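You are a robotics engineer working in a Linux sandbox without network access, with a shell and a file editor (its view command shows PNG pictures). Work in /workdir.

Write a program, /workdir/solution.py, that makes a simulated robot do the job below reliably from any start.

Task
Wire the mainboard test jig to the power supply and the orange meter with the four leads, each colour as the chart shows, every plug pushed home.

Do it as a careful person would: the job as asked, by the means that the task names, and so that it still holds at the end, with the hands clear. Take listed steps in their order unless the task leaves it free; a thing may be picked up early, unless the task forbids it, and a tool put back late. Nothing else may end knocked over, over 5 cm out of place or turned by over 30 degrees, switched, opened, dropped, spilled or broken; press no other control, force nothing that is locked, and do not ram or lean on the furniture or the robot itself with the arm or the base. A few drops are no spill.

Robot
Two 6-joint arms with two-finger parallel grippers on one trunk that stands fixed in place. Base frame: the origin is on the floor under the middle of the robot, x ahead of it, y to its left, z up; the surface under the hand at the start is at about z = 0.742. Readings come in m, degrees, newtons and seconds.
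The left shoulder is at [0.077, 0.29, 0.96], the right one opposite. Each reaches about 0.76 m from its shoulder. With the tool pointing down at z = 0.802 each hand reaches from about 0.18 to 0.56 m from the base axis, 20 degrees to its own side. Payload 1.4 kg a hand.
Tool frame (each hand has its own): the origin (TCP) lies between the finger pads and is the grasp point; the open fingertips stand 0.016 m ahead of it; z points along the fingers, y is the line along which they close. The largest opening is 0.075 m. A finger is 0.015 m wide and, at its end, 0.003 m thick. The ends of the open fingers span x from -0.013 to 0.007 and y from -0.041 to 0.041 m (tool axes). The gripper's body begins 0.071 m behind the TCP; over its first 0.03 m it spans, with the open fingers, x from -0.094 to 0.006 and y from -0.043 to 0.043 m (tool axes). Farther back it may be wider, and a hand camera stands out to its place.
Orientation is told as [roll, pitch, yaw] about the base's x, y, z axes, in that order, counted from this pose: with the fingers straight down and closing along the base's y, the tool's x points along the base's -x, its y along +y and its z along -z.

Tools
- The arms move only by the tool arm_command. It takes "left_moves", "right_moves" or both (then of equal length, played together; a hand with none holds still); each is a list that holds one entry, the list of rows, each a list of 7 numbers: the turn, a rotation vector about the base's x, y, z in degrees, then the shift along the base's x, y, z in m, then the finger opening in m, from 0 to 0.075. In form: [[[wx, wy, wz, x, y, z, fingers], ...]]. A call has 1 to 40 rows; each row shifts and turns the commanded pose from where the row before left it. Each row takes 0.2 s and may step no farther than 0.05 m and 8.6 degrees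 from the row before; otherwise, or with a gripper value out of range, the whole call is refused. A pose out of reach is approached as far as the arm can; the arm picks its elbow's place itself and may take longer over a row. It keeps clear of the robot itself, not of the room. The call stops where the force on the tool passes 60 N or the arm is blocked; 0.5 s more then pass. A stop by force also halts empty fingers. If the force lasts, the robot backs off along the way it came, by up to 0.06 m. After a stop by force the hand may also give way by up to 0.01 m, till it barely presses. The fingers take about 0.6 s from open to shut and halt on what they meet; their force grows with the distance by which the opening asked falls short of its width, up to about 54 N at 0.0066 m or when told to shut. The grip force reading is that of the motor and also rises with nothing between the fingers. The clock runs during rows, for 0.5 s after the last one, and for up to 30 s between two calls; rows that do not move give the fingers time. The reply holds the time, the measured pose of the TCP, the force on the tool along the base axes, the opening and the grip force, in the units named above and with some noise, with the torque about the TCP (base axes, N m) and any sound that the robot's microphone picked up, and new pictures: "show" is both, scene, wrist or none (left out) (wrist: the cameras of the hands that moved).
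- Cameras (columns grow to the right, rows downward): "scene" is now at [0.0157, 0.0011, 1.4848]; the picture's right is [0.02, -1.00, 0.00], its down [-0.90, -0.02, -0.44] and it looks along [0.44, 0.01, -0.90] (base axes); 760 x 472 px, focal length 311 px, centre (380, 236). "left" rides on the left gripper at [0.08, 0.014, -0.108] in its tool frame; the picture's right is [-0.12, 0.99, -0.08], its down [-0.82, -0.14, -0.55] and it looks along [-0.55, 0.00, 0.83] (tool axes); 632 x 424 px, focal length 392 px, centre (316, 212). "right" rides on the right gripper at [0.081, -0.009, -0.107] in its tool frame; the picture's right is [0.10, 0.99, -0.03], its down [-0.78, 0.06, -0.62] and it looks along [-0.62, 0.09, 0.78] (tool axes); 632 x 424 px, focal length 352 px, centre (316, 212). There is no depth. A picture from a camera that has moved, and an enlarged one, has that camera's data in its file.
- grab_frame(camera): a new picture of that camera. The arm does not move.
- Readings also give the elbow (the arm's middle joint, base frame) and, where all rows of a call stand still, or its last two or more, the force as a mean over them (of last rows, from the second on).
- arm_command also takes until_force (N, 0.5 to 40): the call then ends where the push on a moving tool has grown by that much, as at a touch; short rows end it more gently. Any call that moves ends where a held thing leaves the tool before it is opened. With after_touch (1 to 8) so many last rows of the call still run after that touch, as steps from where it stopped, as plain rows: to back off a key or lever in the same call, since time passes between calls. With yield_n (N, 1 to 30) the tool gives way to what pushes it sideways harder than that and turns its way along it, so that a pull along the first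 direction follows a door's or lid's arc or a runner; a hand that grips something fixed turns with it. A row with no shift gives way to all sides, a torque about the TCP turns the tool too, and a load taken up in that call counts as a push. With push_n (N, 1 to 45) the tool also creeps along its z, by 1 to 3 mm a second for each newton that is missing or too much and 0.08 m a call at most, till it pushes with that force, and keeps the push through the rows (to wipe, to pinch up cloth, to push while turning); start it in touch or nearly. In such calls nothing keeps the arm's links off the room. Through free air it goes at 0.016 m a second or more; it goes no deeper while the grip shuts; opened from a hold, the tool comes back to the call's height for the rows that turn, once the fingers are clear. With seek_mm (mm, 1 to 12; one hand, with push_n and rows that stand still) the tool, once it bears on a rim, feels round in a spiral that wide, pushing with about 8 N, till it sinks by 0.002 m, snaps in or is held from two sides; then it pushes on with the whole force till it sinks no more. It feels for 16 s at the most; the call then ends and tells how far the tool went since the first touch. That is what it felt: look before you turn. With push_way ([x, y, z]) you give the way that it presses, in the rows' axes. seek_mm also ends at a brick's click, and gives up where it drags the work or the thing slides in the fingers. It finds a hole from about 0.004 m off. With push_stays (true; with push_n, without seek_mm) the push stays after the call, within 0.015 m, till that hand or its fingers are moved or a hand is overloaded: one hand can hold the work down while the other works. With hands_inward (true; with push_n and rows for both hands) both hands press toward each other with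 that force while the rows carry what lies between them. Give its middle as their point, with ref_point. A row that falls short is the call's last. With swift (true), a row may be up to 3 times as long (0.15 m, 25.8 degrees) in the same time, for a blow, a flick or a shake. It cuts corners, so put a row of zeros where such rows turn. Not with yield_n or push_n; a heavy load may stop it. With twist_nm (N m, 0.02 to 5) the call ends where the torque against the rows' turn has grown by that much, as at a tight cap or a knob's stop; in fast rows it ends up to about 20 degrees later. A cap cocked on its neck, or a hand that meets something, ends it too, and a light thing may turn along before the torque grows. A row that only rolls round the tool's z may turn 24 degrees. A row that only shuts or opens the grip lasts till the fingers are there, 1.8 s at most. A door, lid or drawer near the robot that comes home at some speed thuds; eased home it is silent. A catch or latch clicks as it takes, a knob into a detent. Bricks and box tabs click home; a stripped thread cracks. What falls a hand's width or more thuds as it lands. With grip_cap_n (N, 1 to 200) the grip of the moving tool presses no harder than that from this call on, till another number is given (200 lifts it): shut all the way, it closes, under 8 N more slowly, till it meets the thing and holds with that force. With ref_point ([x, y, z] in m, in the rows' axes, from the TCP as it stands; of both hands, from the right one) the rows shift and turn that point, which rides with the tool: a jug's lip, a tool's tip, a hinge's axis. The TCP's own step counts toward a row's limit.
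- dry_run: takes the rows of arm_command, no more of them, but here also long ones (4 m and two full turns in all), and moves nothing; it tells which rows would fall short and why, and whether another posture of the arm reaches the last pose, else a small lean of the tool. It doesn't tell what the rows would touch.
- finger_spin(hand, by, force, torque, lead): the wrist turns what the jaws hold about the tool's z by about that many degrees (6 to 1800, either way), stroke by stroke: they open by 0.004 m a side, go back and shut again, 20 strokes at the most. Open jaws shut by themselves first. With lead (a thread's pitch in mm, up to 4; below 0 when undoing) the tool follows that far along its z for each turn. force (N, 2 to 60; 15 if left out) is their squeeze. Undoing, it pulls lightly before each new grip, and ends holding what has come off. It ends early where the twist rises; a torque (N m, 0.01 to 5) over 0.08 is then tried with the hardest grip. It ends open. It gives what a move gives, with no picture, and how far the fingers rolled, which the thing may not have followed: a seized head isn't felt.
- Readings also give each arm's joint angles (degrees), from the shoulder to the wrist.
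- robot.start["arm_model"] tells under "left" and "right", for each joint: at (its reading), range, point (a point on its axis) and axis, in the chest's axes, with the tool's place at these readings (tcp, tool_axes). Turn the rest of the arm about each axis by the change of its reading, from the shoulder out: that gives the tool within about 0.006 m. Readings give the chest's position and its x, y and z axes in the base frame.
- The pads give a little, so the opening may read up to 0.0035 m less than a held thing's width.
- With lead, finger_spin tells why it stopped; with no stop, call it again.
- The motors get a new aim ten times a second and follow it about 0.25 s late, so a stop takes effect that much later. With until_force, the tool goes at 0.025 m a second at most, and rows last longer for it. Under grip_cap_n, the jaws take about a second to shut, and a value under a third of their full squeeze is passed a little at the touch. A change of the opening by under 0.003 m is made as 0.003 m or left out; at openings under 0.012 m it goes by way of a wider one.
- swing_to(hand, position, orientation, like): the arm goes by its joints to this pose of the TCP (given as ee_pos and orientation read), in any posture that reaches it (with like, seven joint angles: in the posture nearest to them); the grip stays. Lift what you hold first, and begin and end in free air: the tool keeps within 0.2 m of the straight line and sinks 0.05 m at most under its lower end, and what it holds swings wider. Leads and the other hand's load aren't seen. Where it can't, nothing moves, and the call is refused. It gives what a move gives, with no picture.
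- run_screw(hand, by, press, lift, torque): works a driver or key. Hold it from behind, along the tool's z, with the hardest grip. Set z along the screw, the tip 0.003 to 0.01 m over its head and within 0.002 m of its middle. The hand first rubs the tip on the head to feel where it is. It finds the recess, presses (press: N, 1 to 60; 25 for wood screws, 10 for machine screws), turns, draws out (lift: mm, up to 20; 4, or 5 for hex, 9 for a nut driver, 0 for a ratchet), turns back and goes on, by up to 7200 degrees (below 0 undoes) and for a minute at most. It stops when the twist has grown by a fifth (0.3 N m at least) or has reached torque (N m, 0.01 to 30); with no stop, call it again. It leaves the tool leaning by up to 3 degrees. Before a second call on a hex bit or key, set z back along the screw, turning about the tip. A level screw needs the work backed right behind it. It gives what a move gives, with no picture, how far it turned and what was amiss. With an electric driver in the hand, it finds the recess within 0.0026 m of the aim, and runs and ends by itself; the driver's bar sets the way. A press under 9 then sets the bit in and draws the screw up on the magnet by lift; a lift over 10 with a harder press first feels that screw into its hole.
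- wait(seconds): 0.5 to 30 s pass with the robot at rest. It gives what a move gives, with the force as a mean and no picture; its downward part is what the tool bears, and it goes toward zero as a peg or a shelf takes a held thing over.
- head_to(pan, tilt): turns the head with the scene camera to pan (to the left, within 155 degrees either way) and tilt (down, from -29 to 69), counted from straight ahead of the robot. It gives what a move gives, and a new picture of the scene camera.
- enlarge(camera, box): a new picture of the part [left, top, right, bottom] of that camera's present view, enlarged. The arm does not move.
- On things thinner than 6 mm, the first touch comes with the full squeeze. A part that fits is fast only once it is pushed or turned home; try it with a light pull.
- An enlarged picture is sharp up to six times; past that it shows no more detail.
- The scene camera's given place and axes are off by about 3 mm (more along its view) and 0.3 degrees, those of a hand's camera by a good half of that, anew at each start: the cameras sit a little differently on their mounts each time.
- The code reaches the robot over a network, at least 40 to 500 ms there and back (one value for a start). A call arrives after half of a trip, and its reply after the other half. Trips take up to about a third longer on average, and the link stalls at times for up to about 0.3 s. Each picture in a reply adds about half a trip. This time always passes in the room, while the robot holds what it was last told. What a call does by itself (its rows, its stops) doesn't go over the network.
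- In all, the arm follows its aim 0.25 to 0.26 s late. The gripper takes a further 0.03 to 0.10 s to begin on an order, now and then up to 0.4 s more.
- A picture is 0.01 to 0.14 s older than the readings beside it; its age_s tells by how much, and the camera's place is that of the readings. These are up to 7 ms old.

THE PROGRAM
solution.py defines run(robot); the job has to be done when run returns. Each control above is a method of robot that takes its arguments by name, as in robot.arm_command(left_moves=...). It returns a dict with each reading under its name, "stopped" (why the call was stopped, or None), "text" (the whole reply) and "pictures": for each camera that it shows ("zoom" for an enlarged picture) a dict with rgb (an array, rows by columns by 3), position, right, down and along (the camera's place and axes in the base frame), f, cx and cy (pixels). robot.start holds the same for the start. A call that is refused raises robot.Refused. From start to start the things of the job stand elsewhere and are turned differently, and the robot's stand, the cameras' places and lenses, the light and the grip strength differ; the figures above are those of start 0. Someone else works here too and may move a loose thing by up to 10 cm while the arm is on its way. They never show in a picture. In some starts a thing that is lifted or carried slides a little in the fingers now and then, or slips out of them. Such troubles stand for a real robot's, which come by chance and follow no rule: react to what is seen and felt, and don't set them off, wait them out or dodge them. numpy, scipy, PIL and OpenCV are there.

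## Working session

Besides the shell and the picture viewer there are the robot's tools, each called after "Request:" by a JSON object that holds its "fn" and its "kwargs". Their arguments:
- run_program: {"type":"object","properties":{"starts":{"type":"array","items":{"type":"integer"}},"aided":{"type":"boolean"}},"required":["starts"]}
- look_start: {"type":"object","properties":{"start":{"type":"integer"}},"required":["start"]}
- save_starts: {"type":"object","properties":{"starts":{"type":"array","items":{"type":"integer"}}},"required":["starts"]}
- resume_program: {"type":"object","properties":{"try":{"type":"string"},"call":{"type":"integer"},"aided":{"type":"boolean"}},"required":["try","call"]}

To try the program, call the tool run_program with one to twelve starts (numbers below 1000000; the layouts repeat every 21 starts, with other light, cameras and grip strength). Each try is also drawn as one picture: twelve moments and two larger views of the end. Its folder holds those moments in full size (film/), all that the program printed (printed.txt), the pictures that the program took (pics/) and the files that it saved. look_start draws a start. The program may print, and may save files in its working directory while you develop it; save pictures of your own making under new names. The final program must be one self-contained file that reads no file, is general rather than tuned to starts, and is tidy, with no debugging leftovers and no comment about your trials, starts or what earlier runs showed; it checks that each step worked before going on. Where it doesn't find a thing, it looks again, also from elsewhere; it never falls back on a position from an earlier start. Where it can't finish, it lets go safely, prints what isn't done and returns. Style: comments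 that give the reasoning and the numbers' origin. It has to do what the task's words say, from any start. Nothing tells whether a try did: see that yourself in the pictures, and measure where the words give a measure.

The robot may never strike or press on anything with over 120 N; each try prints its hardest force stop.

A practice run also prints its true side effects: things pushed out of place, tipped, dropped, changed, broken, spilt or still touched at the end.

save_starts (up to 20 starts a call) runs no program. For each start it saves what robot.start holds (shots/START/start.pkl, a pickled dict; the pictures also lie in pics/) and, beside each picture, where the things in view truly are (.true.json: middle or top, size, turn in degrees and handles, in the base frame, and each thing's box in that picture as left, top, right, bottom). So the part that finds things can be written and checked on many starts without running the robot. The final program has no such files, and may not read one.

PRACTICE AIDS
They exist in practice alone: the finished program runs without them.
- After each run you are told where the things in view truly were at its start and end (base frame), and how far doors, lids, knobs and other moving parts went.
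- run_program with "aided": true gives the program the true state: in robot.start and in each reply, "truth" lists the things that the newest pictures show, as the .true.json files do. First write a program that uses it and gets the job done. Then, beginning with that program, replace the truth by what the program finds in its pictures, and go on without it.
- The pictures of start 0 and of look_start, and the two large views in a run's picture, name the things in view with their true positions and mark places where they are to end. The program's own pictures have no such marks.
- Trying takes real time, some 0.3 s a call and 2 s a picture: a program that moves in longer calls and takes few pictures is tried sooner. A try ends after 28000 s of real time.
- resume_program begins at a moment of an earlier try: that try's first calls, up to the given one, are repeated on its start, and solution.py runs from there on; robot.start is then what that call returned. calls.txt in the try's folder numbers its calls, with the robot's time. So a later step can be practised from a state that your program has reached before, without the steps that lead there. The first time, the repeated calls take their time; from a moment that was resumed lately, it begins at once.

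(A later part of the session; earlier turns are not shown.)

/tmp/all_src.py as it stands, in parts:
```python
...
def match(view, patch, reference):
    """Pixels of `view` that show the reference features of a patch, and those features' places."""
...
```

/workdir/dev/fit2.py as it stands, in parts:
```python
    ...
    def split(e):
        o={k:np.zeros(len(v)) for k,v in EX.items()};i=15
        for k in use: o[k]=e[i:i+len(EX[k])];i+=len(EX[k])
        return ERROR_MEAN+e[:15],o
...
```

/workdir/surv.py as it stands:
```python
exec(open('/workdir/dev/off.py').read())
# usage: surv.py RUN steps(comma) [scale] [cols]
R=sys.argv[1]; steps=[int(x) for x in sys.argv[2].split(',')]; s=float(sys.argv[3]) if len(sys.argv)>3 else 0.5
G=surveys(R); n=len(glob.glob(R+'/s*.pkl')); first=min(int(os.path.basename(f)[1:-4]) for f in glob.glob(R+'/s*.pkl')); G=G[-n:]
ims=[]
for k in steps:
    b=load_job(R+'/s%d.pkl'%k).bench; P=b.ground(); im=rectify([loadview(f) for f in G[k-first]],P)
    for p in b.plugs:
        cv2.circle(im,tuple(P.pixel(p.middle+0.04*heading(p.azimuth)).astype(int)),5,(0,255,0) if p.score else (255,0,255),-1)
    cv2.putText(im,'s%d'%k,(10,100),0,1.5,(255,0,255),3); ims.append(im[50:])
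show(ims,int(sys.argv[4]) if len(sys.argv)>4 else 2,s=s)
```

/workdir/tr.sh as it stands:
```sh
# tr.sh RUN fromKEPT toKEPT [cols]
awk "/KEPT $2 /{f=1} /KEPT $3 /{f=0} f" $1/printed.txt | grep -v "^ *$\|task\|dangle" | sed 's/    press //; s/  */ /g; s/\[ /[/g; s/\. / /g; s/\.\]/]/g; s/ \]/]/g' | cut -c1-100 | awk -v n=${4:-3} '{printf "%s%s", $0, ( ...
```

View /workdir/view/a.png

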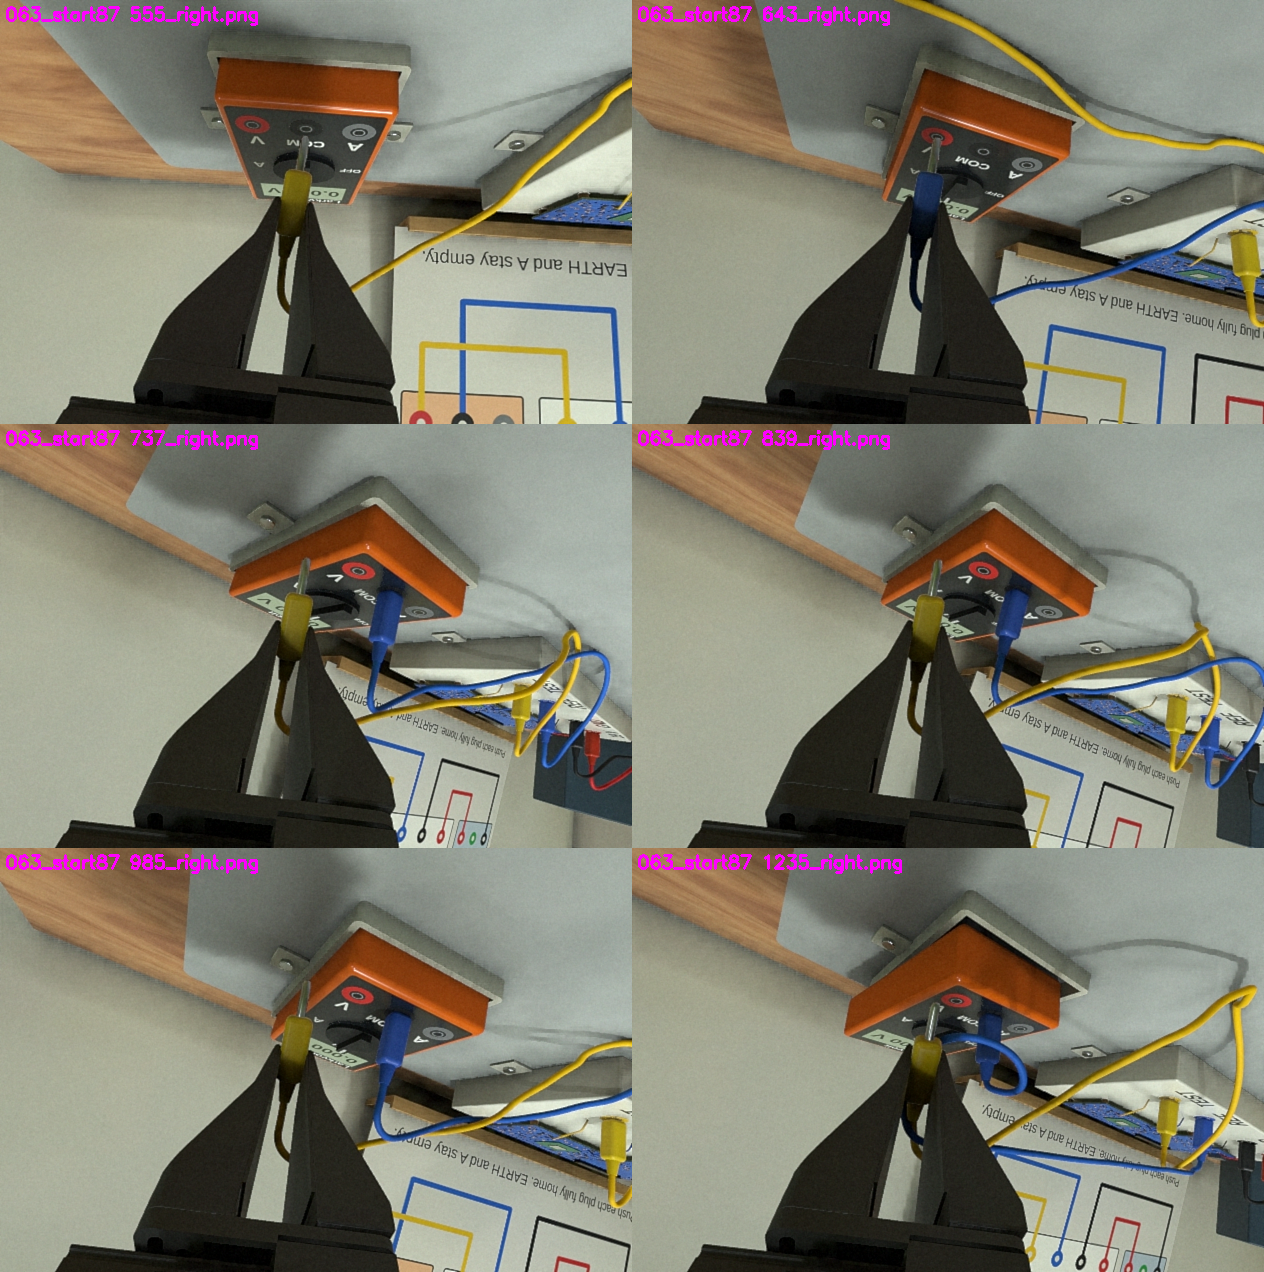

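```bash
cd /workdir && cat > t20.py <<'E'
import sys,re,numpy as np,collections
rows=[]
for R in sys.argv[1:]:
    cur=None
    for l in open(R+'/printed.txt'):
        m=re.match(r"((?:jig|supply|meter) .*) (red|black|blue|yellow) \[.*\('(left|right)', .*array\(\[(.*)\]\)",l)
        if m: cur=dict(R=R.split('start')[1],name=m[1],ax=float(m[4].split(',')[0]),P=[],done=False); rows.append(cur)
        elif cur and l.startswith('    press') and not cur['done']:
            p=[float(x) for x in re.findall(r'-?\d+\.?\d*',l)]
            if p[0]==-24: cur['done']=True
            elif p[3]==2.5: cur['P'].append(p)
        elif cur and l.startswith('    rolls'): cur['done']=True
        elif l.startswith('KEPT'): cur=None
B=collections.defaultdict(list)
for r in rows:
    P=np.array(r['P'])
    if len(P)<4: continue
    flat=P[(P[:,5]<P[:3,5].min()+1.0)]
    B[r['R']].append('%s%s %2.0f/%.0f'%(r['name'][0],'+' if r['ax']>0 else '-',(-flat[:,10]).max(),(flat[:,2]-flat[:,7]).max()))
for k in B: print(k,' '.join(B[k]))
E
python3 t20.py runs/053_* runs/063_*; bash tr.sh runs/063_start92 s9 s10 3 | cut -c1-220 | tail -n 14; python3 surv.py runs/063_start92 -7,-6,-5,-4,-2,-1 0.45 2
```

```text
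63 j+  4/0 j+  4/0 j+  4/1 j-  4/1 s-  5/1 m+ 14/3 m- 12/8
64 j-  3/1 j-  4/-0 j+  5/3 j+  5/3 s-  4/-0 s-  4/2 m+ 12/2 m+ 12/2
65 j+  4/2 j-  3/-1 j+  5/2 j+  5/0 s-  3/-0 s-  3/1 m+ 12/1 m+  4/-1
66 j-  4/2 j+  5/1 j+  5/1 j+  4/2 s-  5/1 s-  5/-0 m+ 12/3 m+ 10/3
67 j-  4/2 j-  3/0 j+  5/1 j-  4/3 s-  2/2 s-  3/1 m+ 15/3 m- 10/5
68 j+  4/1 j-  3/2 j+  5/1 j+  4/1 s-  2/-0 s-  4/1 m+ 11/3 m+ 12/2
69 j-  4/-1 j+  3/1 j+  6/1 j+  4/2 s-  3/1 s-  4/2 m+ 10/2 m+ 11/3
70 j+  5/0 j-  4/2 j+  6/1 j+  4/1 s-  2/1 s-  3/2 m+ 12/1 m+ 11/2
71 j+  6/0 j-  4/-0 j+  5/1 j-  5/1 s+  2/1 s-  5/4 m+ 11/2 m-  8/5
72 j+  5/1 j-  5/1 j+  5/3 j-  6/0 s-  9/0 s-  4/1 m+ 14/3 m- 11/7 j+  4/-0 j-  5/2 j+  4/0 j+  5/1 s-  7/1 s-  7/-0 m+ 12/2 m- 12/7
73 j+  4/3 j-  4/1 j+  5/2 j-  5/2 s-  2/3 s-  3/1 m+ 11/2 m+ 14/3
86 j+  5/0 j+  4/2 j+  5/1 j-  3/1 s-  3/-0 s-  2/0 m+  6/2 m+ 12/3 m+  7/2
107 j+  5/0 j+  5/1 j+  5/0 j-  3/1 s-  3/-0 s-  2/2 m+ 10/2 m+ 11/2
84 j+  4/1 j+  4/2 j-  5/1 j+  4/1 s-  5/1 s-  6/1 s-  4/-1 m+ 11/3 m+ 12/4
85 j-  4/-0 j+  5/0 j+  5/0 j-  2/1 s-  3/0 s-  3/-1 m+ 11/2 m+ 12/4
87 j-  5/2 j-  3/1 j+  4/1 j+  5/2 s- 20/4 s- 12/2 m+ 11/2 m+ 13/3 m+ 13/3 m+ 13/3 m+ 11/5 m+ 10/4
88 j-  3/3 j+  4/1 j-  2/2 j-  4/1 s-  3/1 s-  3/-1 m+ 14/2 m-  8/6 m+ 18/4
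89 j+  4/0 j+  5/2 j+  5/2 j-  8/5 s-  5/1 s-  6/1 s-  8/1 m+ 12/2 m+ 14/3
90 j+  4/2 j-  4/0 j-  5/0 j+ -4/-2 s-  3/-1 s-  5/2 m+ 10/2 m+  8/1
91 j+  4/-0 j-  5/0 j+  5/2 j+  4/-1 s-  3/1 s- 11/4 m+ 12/3 m- 11/8
92 j+  5/1 j+  7/2 j-  5/0 j-  5/1 s+  3/0 s+  1/2 m+  6/1 m+ 10/4
93 j+  5/2 j-  5/0 j+  5/1 j-  5/2 s-  7/0 s-  6/1 m+ 12/2 m- 10/5
94 j+  3/1 j-  4/0 j+  4/1 j-  5/2 s-  3/3 s-  2/1 m+ 14/1 m+ 12/3
KEPT s9 at call 566 t 0 cpu 97 || supply - black [-0.09 -0.17] ('left', 0.0, array([0.96, 0 , 0.29])) ||  touch -4 [0.7 -1.6 -0.6] [-1.3, 10.5, 22.8]
 grip 0.0108 [2.7 -2.1 -0] [2.4, 2.9, 2.3] ||  ring plain 0.86 [3.5 -2 1.1] [1.7 0.8 -0.5] || [-4 0 -10] 0 0 [-4.1 1.2 -10.2] [-1 2 -1]
[-2 0 -10] 0 0 [-2.1 0.8 -9.5] [-1 0 1] || [0 0 -10] 0 0 [0.4 0.6 -9.1] [-2 2 0] || [2 0 -10] 0 0 [1.3 1.3 -9.6] [-3 -1 2]
[4 0 -10] 0 0 [1.8 1.3 -8.8] [-6 0 -1] || [6 0 -10] 0 0 [1.8 1 -6.9] [-7 1 -3] || [1.8 0 -10] 2.5 0 [1.5 1.4 -8] [-2 -2 2]
[1.8 0 -10] 2.5 0 [1.5 1.4 -8] [-3 -1 1] || [1.8 -0 -8] 2.5 0 [1.7 1.1 -7.2] [-5 -1 -3] || [1.8 -0.2 -6] 2.5 0 [1.6 1 -5.9] [-5 -0 -2]
[1.8 -0.6 -4] 2.5 0 [1.8 0.9 -4.1] [-5 1 -1] || [1.8 -1 -2] 2.5 0 [1.9 0.9 -1.9] [-3 1 -1] || [1.8 -1.4 0] 2.5 0 [3.1 -0.9 -0.8] [-1 -1 0]
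[1.8 -1.2 2] 2.5 0 [4.2 -0.9 -0.4] [-1 -1 -0] ||  rolls -26.0 14.0 || [4.2 -0.9 -0.4] 5 4 [6.8 -0.1 -0.4] [-4 -5 -1]
[6.8 -0.4 -0.1] 6 4.8 [10.4 -0.2 -0.4] [-4 -6 -0] || [10.4 -0.5 -0.1] 5.8 4.7 [12.2 -0.2 0.1] [-5 -7 -3] || [12.2 -0.2 0.1] 6.2 5 [13.1 -0.2 -0.4] [-5 -6 0]
[13.1 -0.5 -0.1] 7.3 5.9 [14.6 0.1 0] [-6 -7 -3] ||  [612] heard None stopped stopped in row 5 (left hand): the arm was blocked (forearm on something ou || Easing off: stopped in row 5 (left hand): the arm was blocked (f
[11.5 -2.3 1] 1.5 0 [14.1 -1 -0.3] [-2 3 -1] ||  gap -1.0 -0.9999515500773929 [67 81 -8 104 -1 8] [0.0207 0.1158 0.1243] ||  brace False
 rolls -26.0 14.0 || [14.1 -1 -0.3] 5 4 [15.3 -0 -0.2] [-4 -5 -3] ||  [615] heard snap stopped None
[15.3 -0.4 0.2] 6.2 5 [16.5 -0.1 -0.4] [-9 -6 -4] || [13.9 -2.1 0.4] 1.5 0 [15.8 -0.8 -0.7] [-1 3 -2] ||  [620] heard pop, thud stopped None
Traceback (most recent call last):
  File "/workdir/surv.py", line 7, in <module>
    b=load_job(R+'/s%d.pkl'%k).bench; P=b.ground(); im=rectify([loadview(f) for f in G[k-first]],P)
      ~~~~~~~~^^^^^^^^^^^^^^^^
  File "<string>", line 68, in load_job
FileNotFoundError: [Errno 2] No such file or directory: 'runs/063_start92/s-7.pkl'
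```

View /workdir/view/a.png

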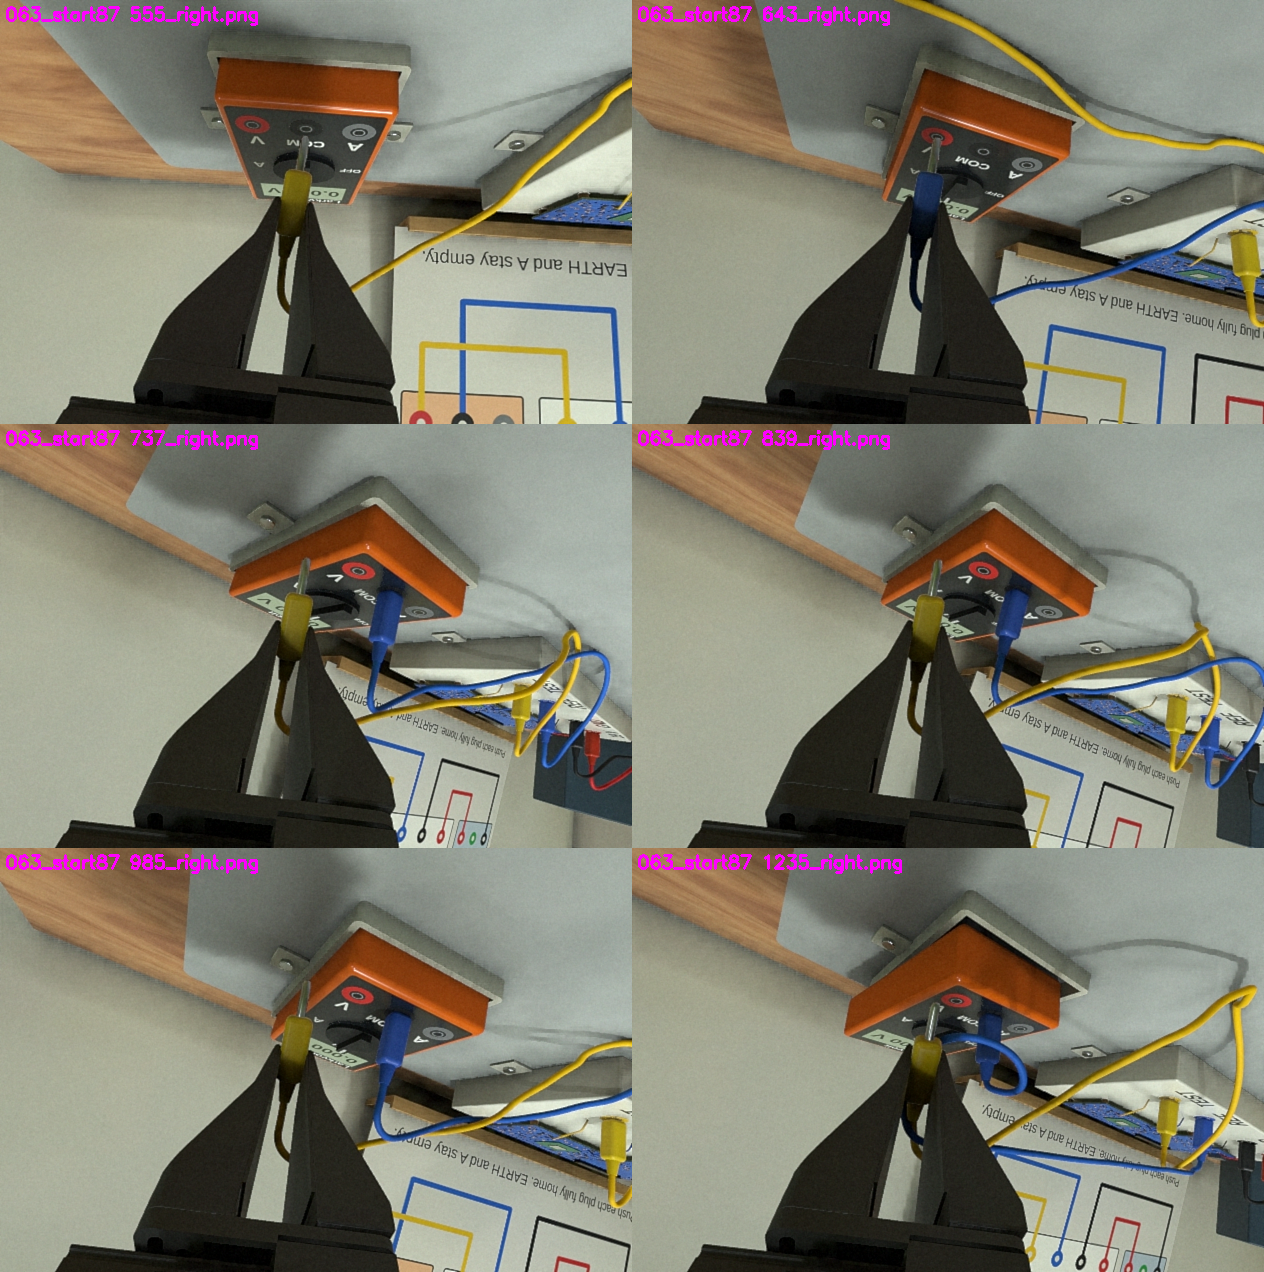

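```bash
cd /workdir && wc -l src/*.py && cat src/a_geom.py src/b_kin.py src/c_arm.py
```

```text
   170 src/a_geom.py
   105 src/b_kin.py
   136 src/c_arm.py
   163 src/d_see.py
   284 src/e_bench.py
   131 src/f_plan.py
   136 src/g_calib.py
    58 src/h_hold.py
   359 src/i_skill.py
   299 src/j_job.py
  1841 total
"""Wire the test jig to the power supply and the meter with four banana leads.

Lengths are in metres, forces in newtons and angles in radians unless a name says otherwise.
"""
import itertools
from collections import Counter, namedtuple

import cv2
import numpy as np
from scipy import ndimage, sparse
from scipy.optimize import least_squares, minimize
from scipy.sparse.csgraph import dijkstra
from scipy.spatial.transform import Rotation

DEG = np.pi / 180
MM = 0.001
UP = np.array([0.0, 0.0, 1.0])


class Failed(Exception):
    """A step did not work; the message says which."""


# ---------------------------------------------------------------- geometry

def norm(v):
    return np.linalg.norm(v, axis=-1)


def unit(v):
    return np.asarray(v, float) / norm(v)[..., None]


def heading(azimuth):
    return np.stack([np.cos(azimuth), np.sin(azimuth), 0 * azimuth], -1)


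def azimuth_of(v):
    return np.arctan2(v[..., 1], v[..., 0])


def wrapped(angle):
    return (angle + np.pi) % (2 * np.pi) - np.pi


def turn(axis, angle=1.0):
    """Rotation matrices about one axis; `angle` may be an array."""
    vectors = np.multiply.outer(angle, np.asarray(axis, float))
    return Rotation.from_rotvec(vectors.reshape(-1, 3)).as_matrix().reshape(vectors.shape + (3,))


def rotation_vector(matrix):
    return Rotation.from_matrix(matrix).as_rotvec()


def apply(matrix, v):
    return np.einsum('...ij,...j->...i', matrix, v)


def grid(*ranges):
    """Every combination of the given values, as one flat array for each range."""
    return [values.ravel() for values in np.meshgrid(*ranges, indexing='ij')]


class Frame:
    """An origin and three axes (the columns of `axes`)."""

    def __init__(self, origin, axes):
        self.origin, self.axes = np.asarray(origin, float), np.asarray(axes, float)

    @classmethod
    def level(cls, origin, azimuth):
        return cls(origin, turn(UP, azimuth))

    def world(self, local):
        return self.origin + np.asarray(local) @ self.axes.T

    def local(self, world):
        return (np.asarray(world) - self.origin) @ self.axes

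    def moved(self, shift):
        return Frame(self.origin + shift, self.axes)

    def inverse(self):
        return Frame(self.local(np.zeros(3)), self.axes.T)

    def __matmul__(self, inner):
        return Frame(self.world(inner.origin), self.axes @ inner.axes)


class Box:
    """The space between two corners in a frame."""

    def __init__(self, frame, low, high):
        self.frame, self.low, self.high = frame, np.asarray(low, float), np.asarray(high, float)

    def distance(self, points):
        beyond = np.abs(self.frame.local(points) - (self.low + self.high) / 2) - (self.high - self.low) / 2
        return norm(np.maximum(beyond, 0)) + np.minimum(beyond.max(-1), 0)

    def corners(self):
        return self.frame.world(list(itertools.product(*zip(self.low, self.high))))


class Patch:
    """A pixel grid on a frame's x-y plane: columns run along x, rows against y."""

    def __init__(self, frame, x_range, y_range, pitch):
        self.frame, self.pitch = frame, pitch
        self.corner = np.array([x_range[0], y_range[1]])
        self.shape = (int(np.ptp(y_range) / pitch) + 1, int(np.ptp(x_range) / pitch) + 1)

    def world(self, pixels):
        flat = self.corner + np.asarray(pixels) * [self.pitch, -self.pitch]
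        return self.frame.origin + flat @ self.frame.axes[:, :2].T

    def pixel(self, points):
        return (self.frame.local(points)[..., :2] - self.corner) / [self.pitch, -self.pitch]

    def points(self):
        return self.world(np.stack(np.meshgrid(np.arange(self.shape[1]), np.arange(self.shape[0])), -1))


def sample(image, pixels, outside=0.0):
    """Values of a one-channel image at (column, row) places."""
    return ndimage.map_coordinates(image, [pixels[..., 1], pixels[..., 0]], order=1, cval=outside)


class View:
    """A picture and the pinhole camera that took it."""

    def __init__(self, picture):
        self.rgb, self.focal = np.asarray(picture['rgb'], np.uint8), picture['f']
        # The camera data count from a pixel's corner, arrays from its middle.
        self.centre = np.array([picture['cx'], picture['cy']]) - 0.5
        self.frame = Frame(picture['position'], np.transpose([picture[k] for k in ('right', 'down', 'along')]))

    def pixel(self, points):
        local = self.frame.local(points)
        return self.centre + self.focal * local[..., :2] / np.maximum(local[..., 2:], 1e-4)

    def ray(self, pixels):
        flat = (np.asarray(pixels) - self.centre) / self.focal
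        return unit(flat @ self.frame.axes[:, :2].T + self.frame.axes[:, 2])

    def inset(self, pixels):
        """How far the pixels lie inside the picture's border."""
        return np.minimum(pixels, np.array(self.rgb.shape[1::-1]) - 1 - pixels).min(-1)


def pierce(origin, rays, plane):
    """Where rays from `origin` meet the x-y plane of the frame `plane`."""
    normal = plane.axes[:, 2]
    return origin + rays * (((plane.origin - origin) @ normal) / (rays @ normal))[..., None]


def rectify(views, patch):
    """The patch seen square on, each pixel from the sharpest view that shows it; black where none does."""
    points = patch.points()
    image, best = np.zeros(patch.shape + (3,), np.uint8), np.zeros(patch.shape)
    for view in views:
        pixels = view.pixel(points).astype(np.float32)
        inset = view.inset(pixels)
        rank = np.where(inset > 2, view.focal + inset, 0)
        better = rank > best
        image[better] = cv2.remap(view.rgb, pixels, None, cv2.INTER_LINEAR)[better]
        best = np.maximum(best, rank)
    return image


# ---------------------------------------------------------------- the arm's kinematics

# What separates the true arm from its readings: the usual size of each part, and by how much it may differ.
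ERROR_MEAN, ERROR_SPREAD = np.transpose(
    3 * [(0, 0.01)] + 3 * [(0, 0.05)] +     # the joints' zeros; the wrist's are the robot's stated "2 to 6 degrees"
    3 * [(0, 0.005)] + 2 * [(0, 0.012)] +   # shift and tilt of the arm's foot against the scene camera
    [(0.001, 0.0005), (0.0005, 0.001), (0.007, 0.003), (0.014, 0.005)] +    # give of joints 2 to 5, in rad per N m
    3 * [(0, 0.002)] +                      # shift of the hand on the wrist
    6 * [(0, 0.012)])                       # drift: a turn and a shift of the tool that are the same in all postures

Chain = namedtuple('Chain', 'joints axes tool tcp')


class Kinematics:
    """A yaw joint, three pitch joints, a wrist yaw and a roll; all angles are 0 with the arm straight up.

    The sizes and limits are taken from the robot's arm model. Every method takes stacks of poses."""

    def __init__(self, start, side):
        model = start['arm_model'][side]
        used = [0, 1, 3, 4, 5, 6]                   # the model's third joint is a rigid placeholder
        chest = Frame(start['chest position'], np.transpose(start['chest axes']))
        points = chest.world(model['point'])[used]
        tool = Frame(chest.world(model['tcp']), chest.axes @ np.transpose(model['tool_axes']))
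        self.hand = -np.array([tool.local(points[5])[0], 0, tool.local(points[4])[2]])
        self.foot = np.r_[points[0, :2], points[1, 2]]
        self.shoulder = norm(points[1] - self.foot)
        links = np.diff([*points[1:4], tool.world(-self.hand)], axis=0)
        self.lengths = norm(links)
        pitches = np.arctan2(links @ unit(points[1] - self.foot), links[:, 2])
        offsets = np.diff(pitches, prepend=0) - np.radians(model['at'])[used][1:4]
        self.limits = np.radians(model['range'])[used]
        self.limits[1:4] += wrapped(offsets)[:, None]
        self.limits[4] -= 90 * DEG                  # the wrist yaw reads 90 degrees when straight
        self.limits[0] = [-100 * DEG, 100 * DEG]    # the work lies in front of the robot
        self.limits[2, 0] = 18 * DEG                # keep off the singular, fully stretched elbow
        self.error = ERROR_MEAN.copy()

    def chain(self, q):
        """The arm as the motors read it."""
        q = np.asarray(q, float)
        out = heading(q[..., 0])
        across = np.cross(UP, out)
        pitches = np.cumsum(q[..., 1:4], -1)
        joints = [self.foot + 0 * out, self.foot + self.shoulder * out]
        for i, length in enumerate(self.lengths):
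            pitch = pitches[..., i, None]
            joints.append(joints[-1] + length * (np.sin(pitch) * out + np.cos(pitch) * UP))
        wrist = turn(UP, q[..., 0]) @ turn([0, 1, 0], pitches[..., 2])
        tool = wrist @ turn([1, 0, 0], q[..., 4]) @ turn(UP, q[..., 5])
        axes = [UP + 0 * out, across, across, across, wrist[..., 0], tool[..., 2]]
        return Chain(np.stack(joints + joints[-1:], -2), np.stack(axes, -2), tool, joints[-1] + tool @ self.hand)

    def angles(self, tool, tcp):
        """Inverse of `chain`. A pose out of reach gives a straight elbow, which is beyond its limit."""
        wrist = tcp - tool @ self.hand - self.foot
        yaw = azimuth_of(wrist)
        out = heading(yaw)
        pitch = np.arctan2((tool[..., 2] * out).sum(-1), tool[..., 2, 2])
        r = (wrist * out).sum(-1) - self.shoulder - self.lengths[2] * np.sin(pitch)
        h = wrist[..., 2] - self.lengths[2] * np.cos(pitch)
        upper, fore = self.lengths[:2]
        elbow = np.arccos(np.clip((r * r + h * h - upper ** 2 - fore ** 2) / (2 * upper * fore), -1, 1))
        lift = np.arctan2(r, h) - np.arctan2(fore * np.sin(elbow), upper + fore * np.cos(elbow))
        rest = np.swapaxes(turn(UP, yaw) @ turn([0, 1, 0], pitch), -1, -2) @ tool
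        return np.stack([yaw, lift, elbow, wrapped(pitch - lift - elbow),
                         np.arctan2(-rest[..., 1, 2], rest[..., 2, 2]),
                         np.arctan2(-rest[..., 0, 1], rest[..., 0, 0])], -1)

    def deviation(self, q, error):
        """True joint angles less the read ones. The masses are rough: the fitted give absorbs their scale."""
        joints, axes, tool, tcp = self.chain(q)
        masses = [(1.2, joints[..., 1:3, :].mean(-2)), (1.0, joints[..., 2:4, :].mean(-2)),
                  (0.45, joints[..., 3:5, :].mean(-2)), (1.1, tcp + tool @ [-0.035, 0, -0.105])]
        motions = np.concatenate([axes, np.cross(axes, tcp[..., None, :] - joints)], -1)
        drift = apply(np.linalg.inv(motions @ np.swapaxes(motions, -1, -2) + 1e-6 * np.eye(6)), motions @ error[18:])
        # Near full stretch the drift would take ever larger angles; the cameras show that it fades at 0.14 rad.
        deviation = error[:6] + drift / np.maximum(np.abs(drift).max(-1, keepdims=True) / 0.14, 1)
        for j in range(1, 5):
            moment = sum(9.8 * mass * np.cross(UP, centre - joints[..., j, :]) for mass, centre in masses[j - 1:])
            deviation[..., j] += error[10 + j] * (moment * axes[..., j, :]).sum(-1)
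        return deviation

    def pose(self, q, error=None):
        """The true tool axes and TCP at the read angles q."""
        error = self.error if error is None else error
        _, _, tool, tcp = self.chain(q + self.deviation(q, error))
        tilt = turn([error[9], error[10], 0])
        return tilt @ tool, self.foot + error[6:9] + (tcp + tool @ error[15:18] - self.foot) @ tilt.T

    def solve(self, tool, tcp):
        """Inverse of `pose`."""
        tilt = turn([self.error[9], self.error[10], 0])
        shape = np.broadcast_shapes(np.shape(tool)[:-2], np.shape(tcp)[:-1])
        q = true = self.angles(np.broadcast_to(tilt.T @ tool, shape + (3, 3)),
                               self.foot + (tcp - tool @ self.error[15:18] - self.foot - self.error[6:9]) @ tilt)
        for _ in range(5):
            q = true - self.deviation(q, self.error)
        return q

    def slack(self, q, spare=0):
        """How far the nearest joint is from its limit, beyond what it should have to spare."""
        return (np.minimum(q - self.limits[:, 0], self.limits[:, 1] - q) - spare).min(-1)


# ---------------------------------------------------------------- moving an arm

class Link:
    """The robot, with its latest readings kept and the snaps that it has heard counted."""

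    def __init__(self, robot):
        self.robot, self.readings, self.snaps = robot, robot.start, 0

    def call(self, control, **arguments):
        try:
            reply = getattr(self.robot, control)(**arguments)
        except self.robot.Refused as refusal:
            raise Failed(f'{control} was refused: {refusal}') from refusal
        if 'left_ee_pos' in reply:
            self.readings = reply
        self.snaps += 'snap' in str(reply.get('heard'))
        return reply

    def enlarge(self, camera, whole, points, focal):
        """The camera's view `whole`, and as many enlarged views of that focal length as it takes to show the points."""
        size = np.array(whole.rgb.shape[1::-1])
        span = np.round(size / np.clip(focal / whole.focal, 1, 6))
        pixels = np.clip(whole.pixel(points).reshape(-1, 2), 0, size)
        counts = np.ceil(np.ptp(pixels, axis=0) / (0.95 * span) + 1e-6)
        views = [whole]
        for index in itertools.product(*map(np.arange, counts)):
            middle = (pixels.min(0) + pixels.max(0)) / 2 + (index - (counts - 1) / 2) * 0.95 * span
            if np.any(np.all(np.abs(pixels - middle) < span / 2, axis=1)):
                corner = np.clip(np.round(middle - span / 2), 0, size - span)
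                reply = self.call('enlarge', camera=camera, box=[int(v) for v in np.r_[corner, corner + span]])
                views.append(View(reply['pictures']['zoom']))
        return views


class Arm(Kinematics):
    """One arm with its gripper and camera."""

    # Folded up above its own shoulder, where it neither hides the bench nor meets a wall.
    PARK = np.array([0, -28, 60, 88, 0, 0]) * DEG
    WIDEST = 0.075
    # N m per rad by which a joint is held back from its aim, from the force readings under a push.
    STIFFNESS = np.array([230, 230, 230, 14, 14, 11])

    def __init__(self, link, side):
        super().__init__(link.robot.start, side)
        self.link, self.side = link, side
        self.aim, self.bias, self.opening = self.q, np.zeros(6), self.WIDEST
        self.mount = self.read_frame().inverse() @ View(link.robot.start['pictures'][side]).frame

    def read(self, name):
        return self.link.readings[f'{self.side}_{name}']

    def read_frame(self):
        axes = Rotation.from_euler('xyz', self.read('orientation'), degrees=True).as_matrix()
        return Frame(self.read('ee_pos'), axes @ np.diag([-1.0, 1.0, -1.0]))

    @property
    def q(self):
        """The joint angles, worked out from the pose reading, which is finer than their own."""
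        frame = self.read_frame()
        return self.angles(frame.axes, frame.origin)

    def frame(self):
        """Where the tool truly is."""
        tool, tcp = self.pose(self.q)
        return Frame(tcp, tool)

    def look(self, points=None, focal=0):
        """The hand camera's view, and enlarged ones of any given points, each with the camera's true place."""
        views = [View(self.link.call('grab_frame', camera=self.side)['pictures'][self.side])]
        camera = views[0].frame = self.frame() @ self.mount
        if points is not None:
            views = self.link.enlarge(self.side, views[0], points, focal)
        for view in views:
            view.frame = camera
        return views

    def rows(self, path):
        """Rows that lead through the joint angles in `path`, kept under the 0.05 m and 8.6 degrees a row may take."""
        rows = []
        for a, b in zip(path[:-1], path[1:]):
            for count in itertools.count(1):
                _, _, tool, tcp = self.chain(np.linspace(a, b, count + 1))
                turns = np.degrees(rotation_vector(tool[1:] @ np.swapaxes(tool[:-1], 1, 2)))
                shifts = np.diff(tcp, axis=0)
                if norm(turns).max() < 7 and norm(shifts).max() < 0.04:
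                    break
            rows += np.c_[turns, shifts, np.full(count, self.opening)].tolist()
        return rows

    def play(self, path):
        """Lead the motors' aim through `path`, and let it stand there for a row."""
        rows = self.rows([self.aim, *path, path[-1]])
        self.aim = path[-1]
        for first in range(0, len(rows), 40):
            reply = self.link.call('arm_command', **{self.side + '_moves': [rows[first:first + 40]]})
            if reply['stopped']:
                self.aim = self.q
                raise Failed(reply['stopped'])
        if 'would meet the other arm' in reply['text']:
            raise Failed('the other arm is in the way')

    def move(self, path):
        """A move through free air. It counts from where the arm is, so that no error builds up in the aim."""
        self.aim = self.q
        self.play(path)
        self.bias = self.aim - self.q
        if norm(self.chain(self.aim).tcp - self.read('ee_pos')) > 0.08:      # sag and friction explain half of that
            raise Failed(f'the {self.side} arm fell short')

    def reach(self, frame):
        return self.solve(frame.axes, frame.origin)

    def approach(self, frames):
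        """Step through poses on a line and learn the bias of the aim that makes up for sag and friction on it."""
        for frame in frames:
            self.press([frame])
            if norm(self.read('wrist_force')) > 30:     # twice what friction makes of the reading
                raise Failed(f'the {self.side} hand met something')
            self.bias = self.bias + 0.7 * (self.reach(frame) - self.q)      # not all of it: part of the miss is chance

    def spring(self, q, force, at):
        """The joints are springs: this far they must be aimed beyond q to press with `force` at the tool's point `at`."""
        joints, axes, tool, tcp = self.chain(q)
        return np.cross(axes, tcp + tool @ at - joints) @ force / self.STIFFNESS

    def press(self, frames, force=np.zeros(3), at=np.zeros(3)):
        """After `approach`, lead the tool through poses while it presses with that force."""
        self.play([q + self.bias + self.spring(q, force, at) for q in map(self.reach, frames)])

    def grip(self, opening):
        self.opening = opening
        self.play([self.aim])
        return self.read('grip_width')
```

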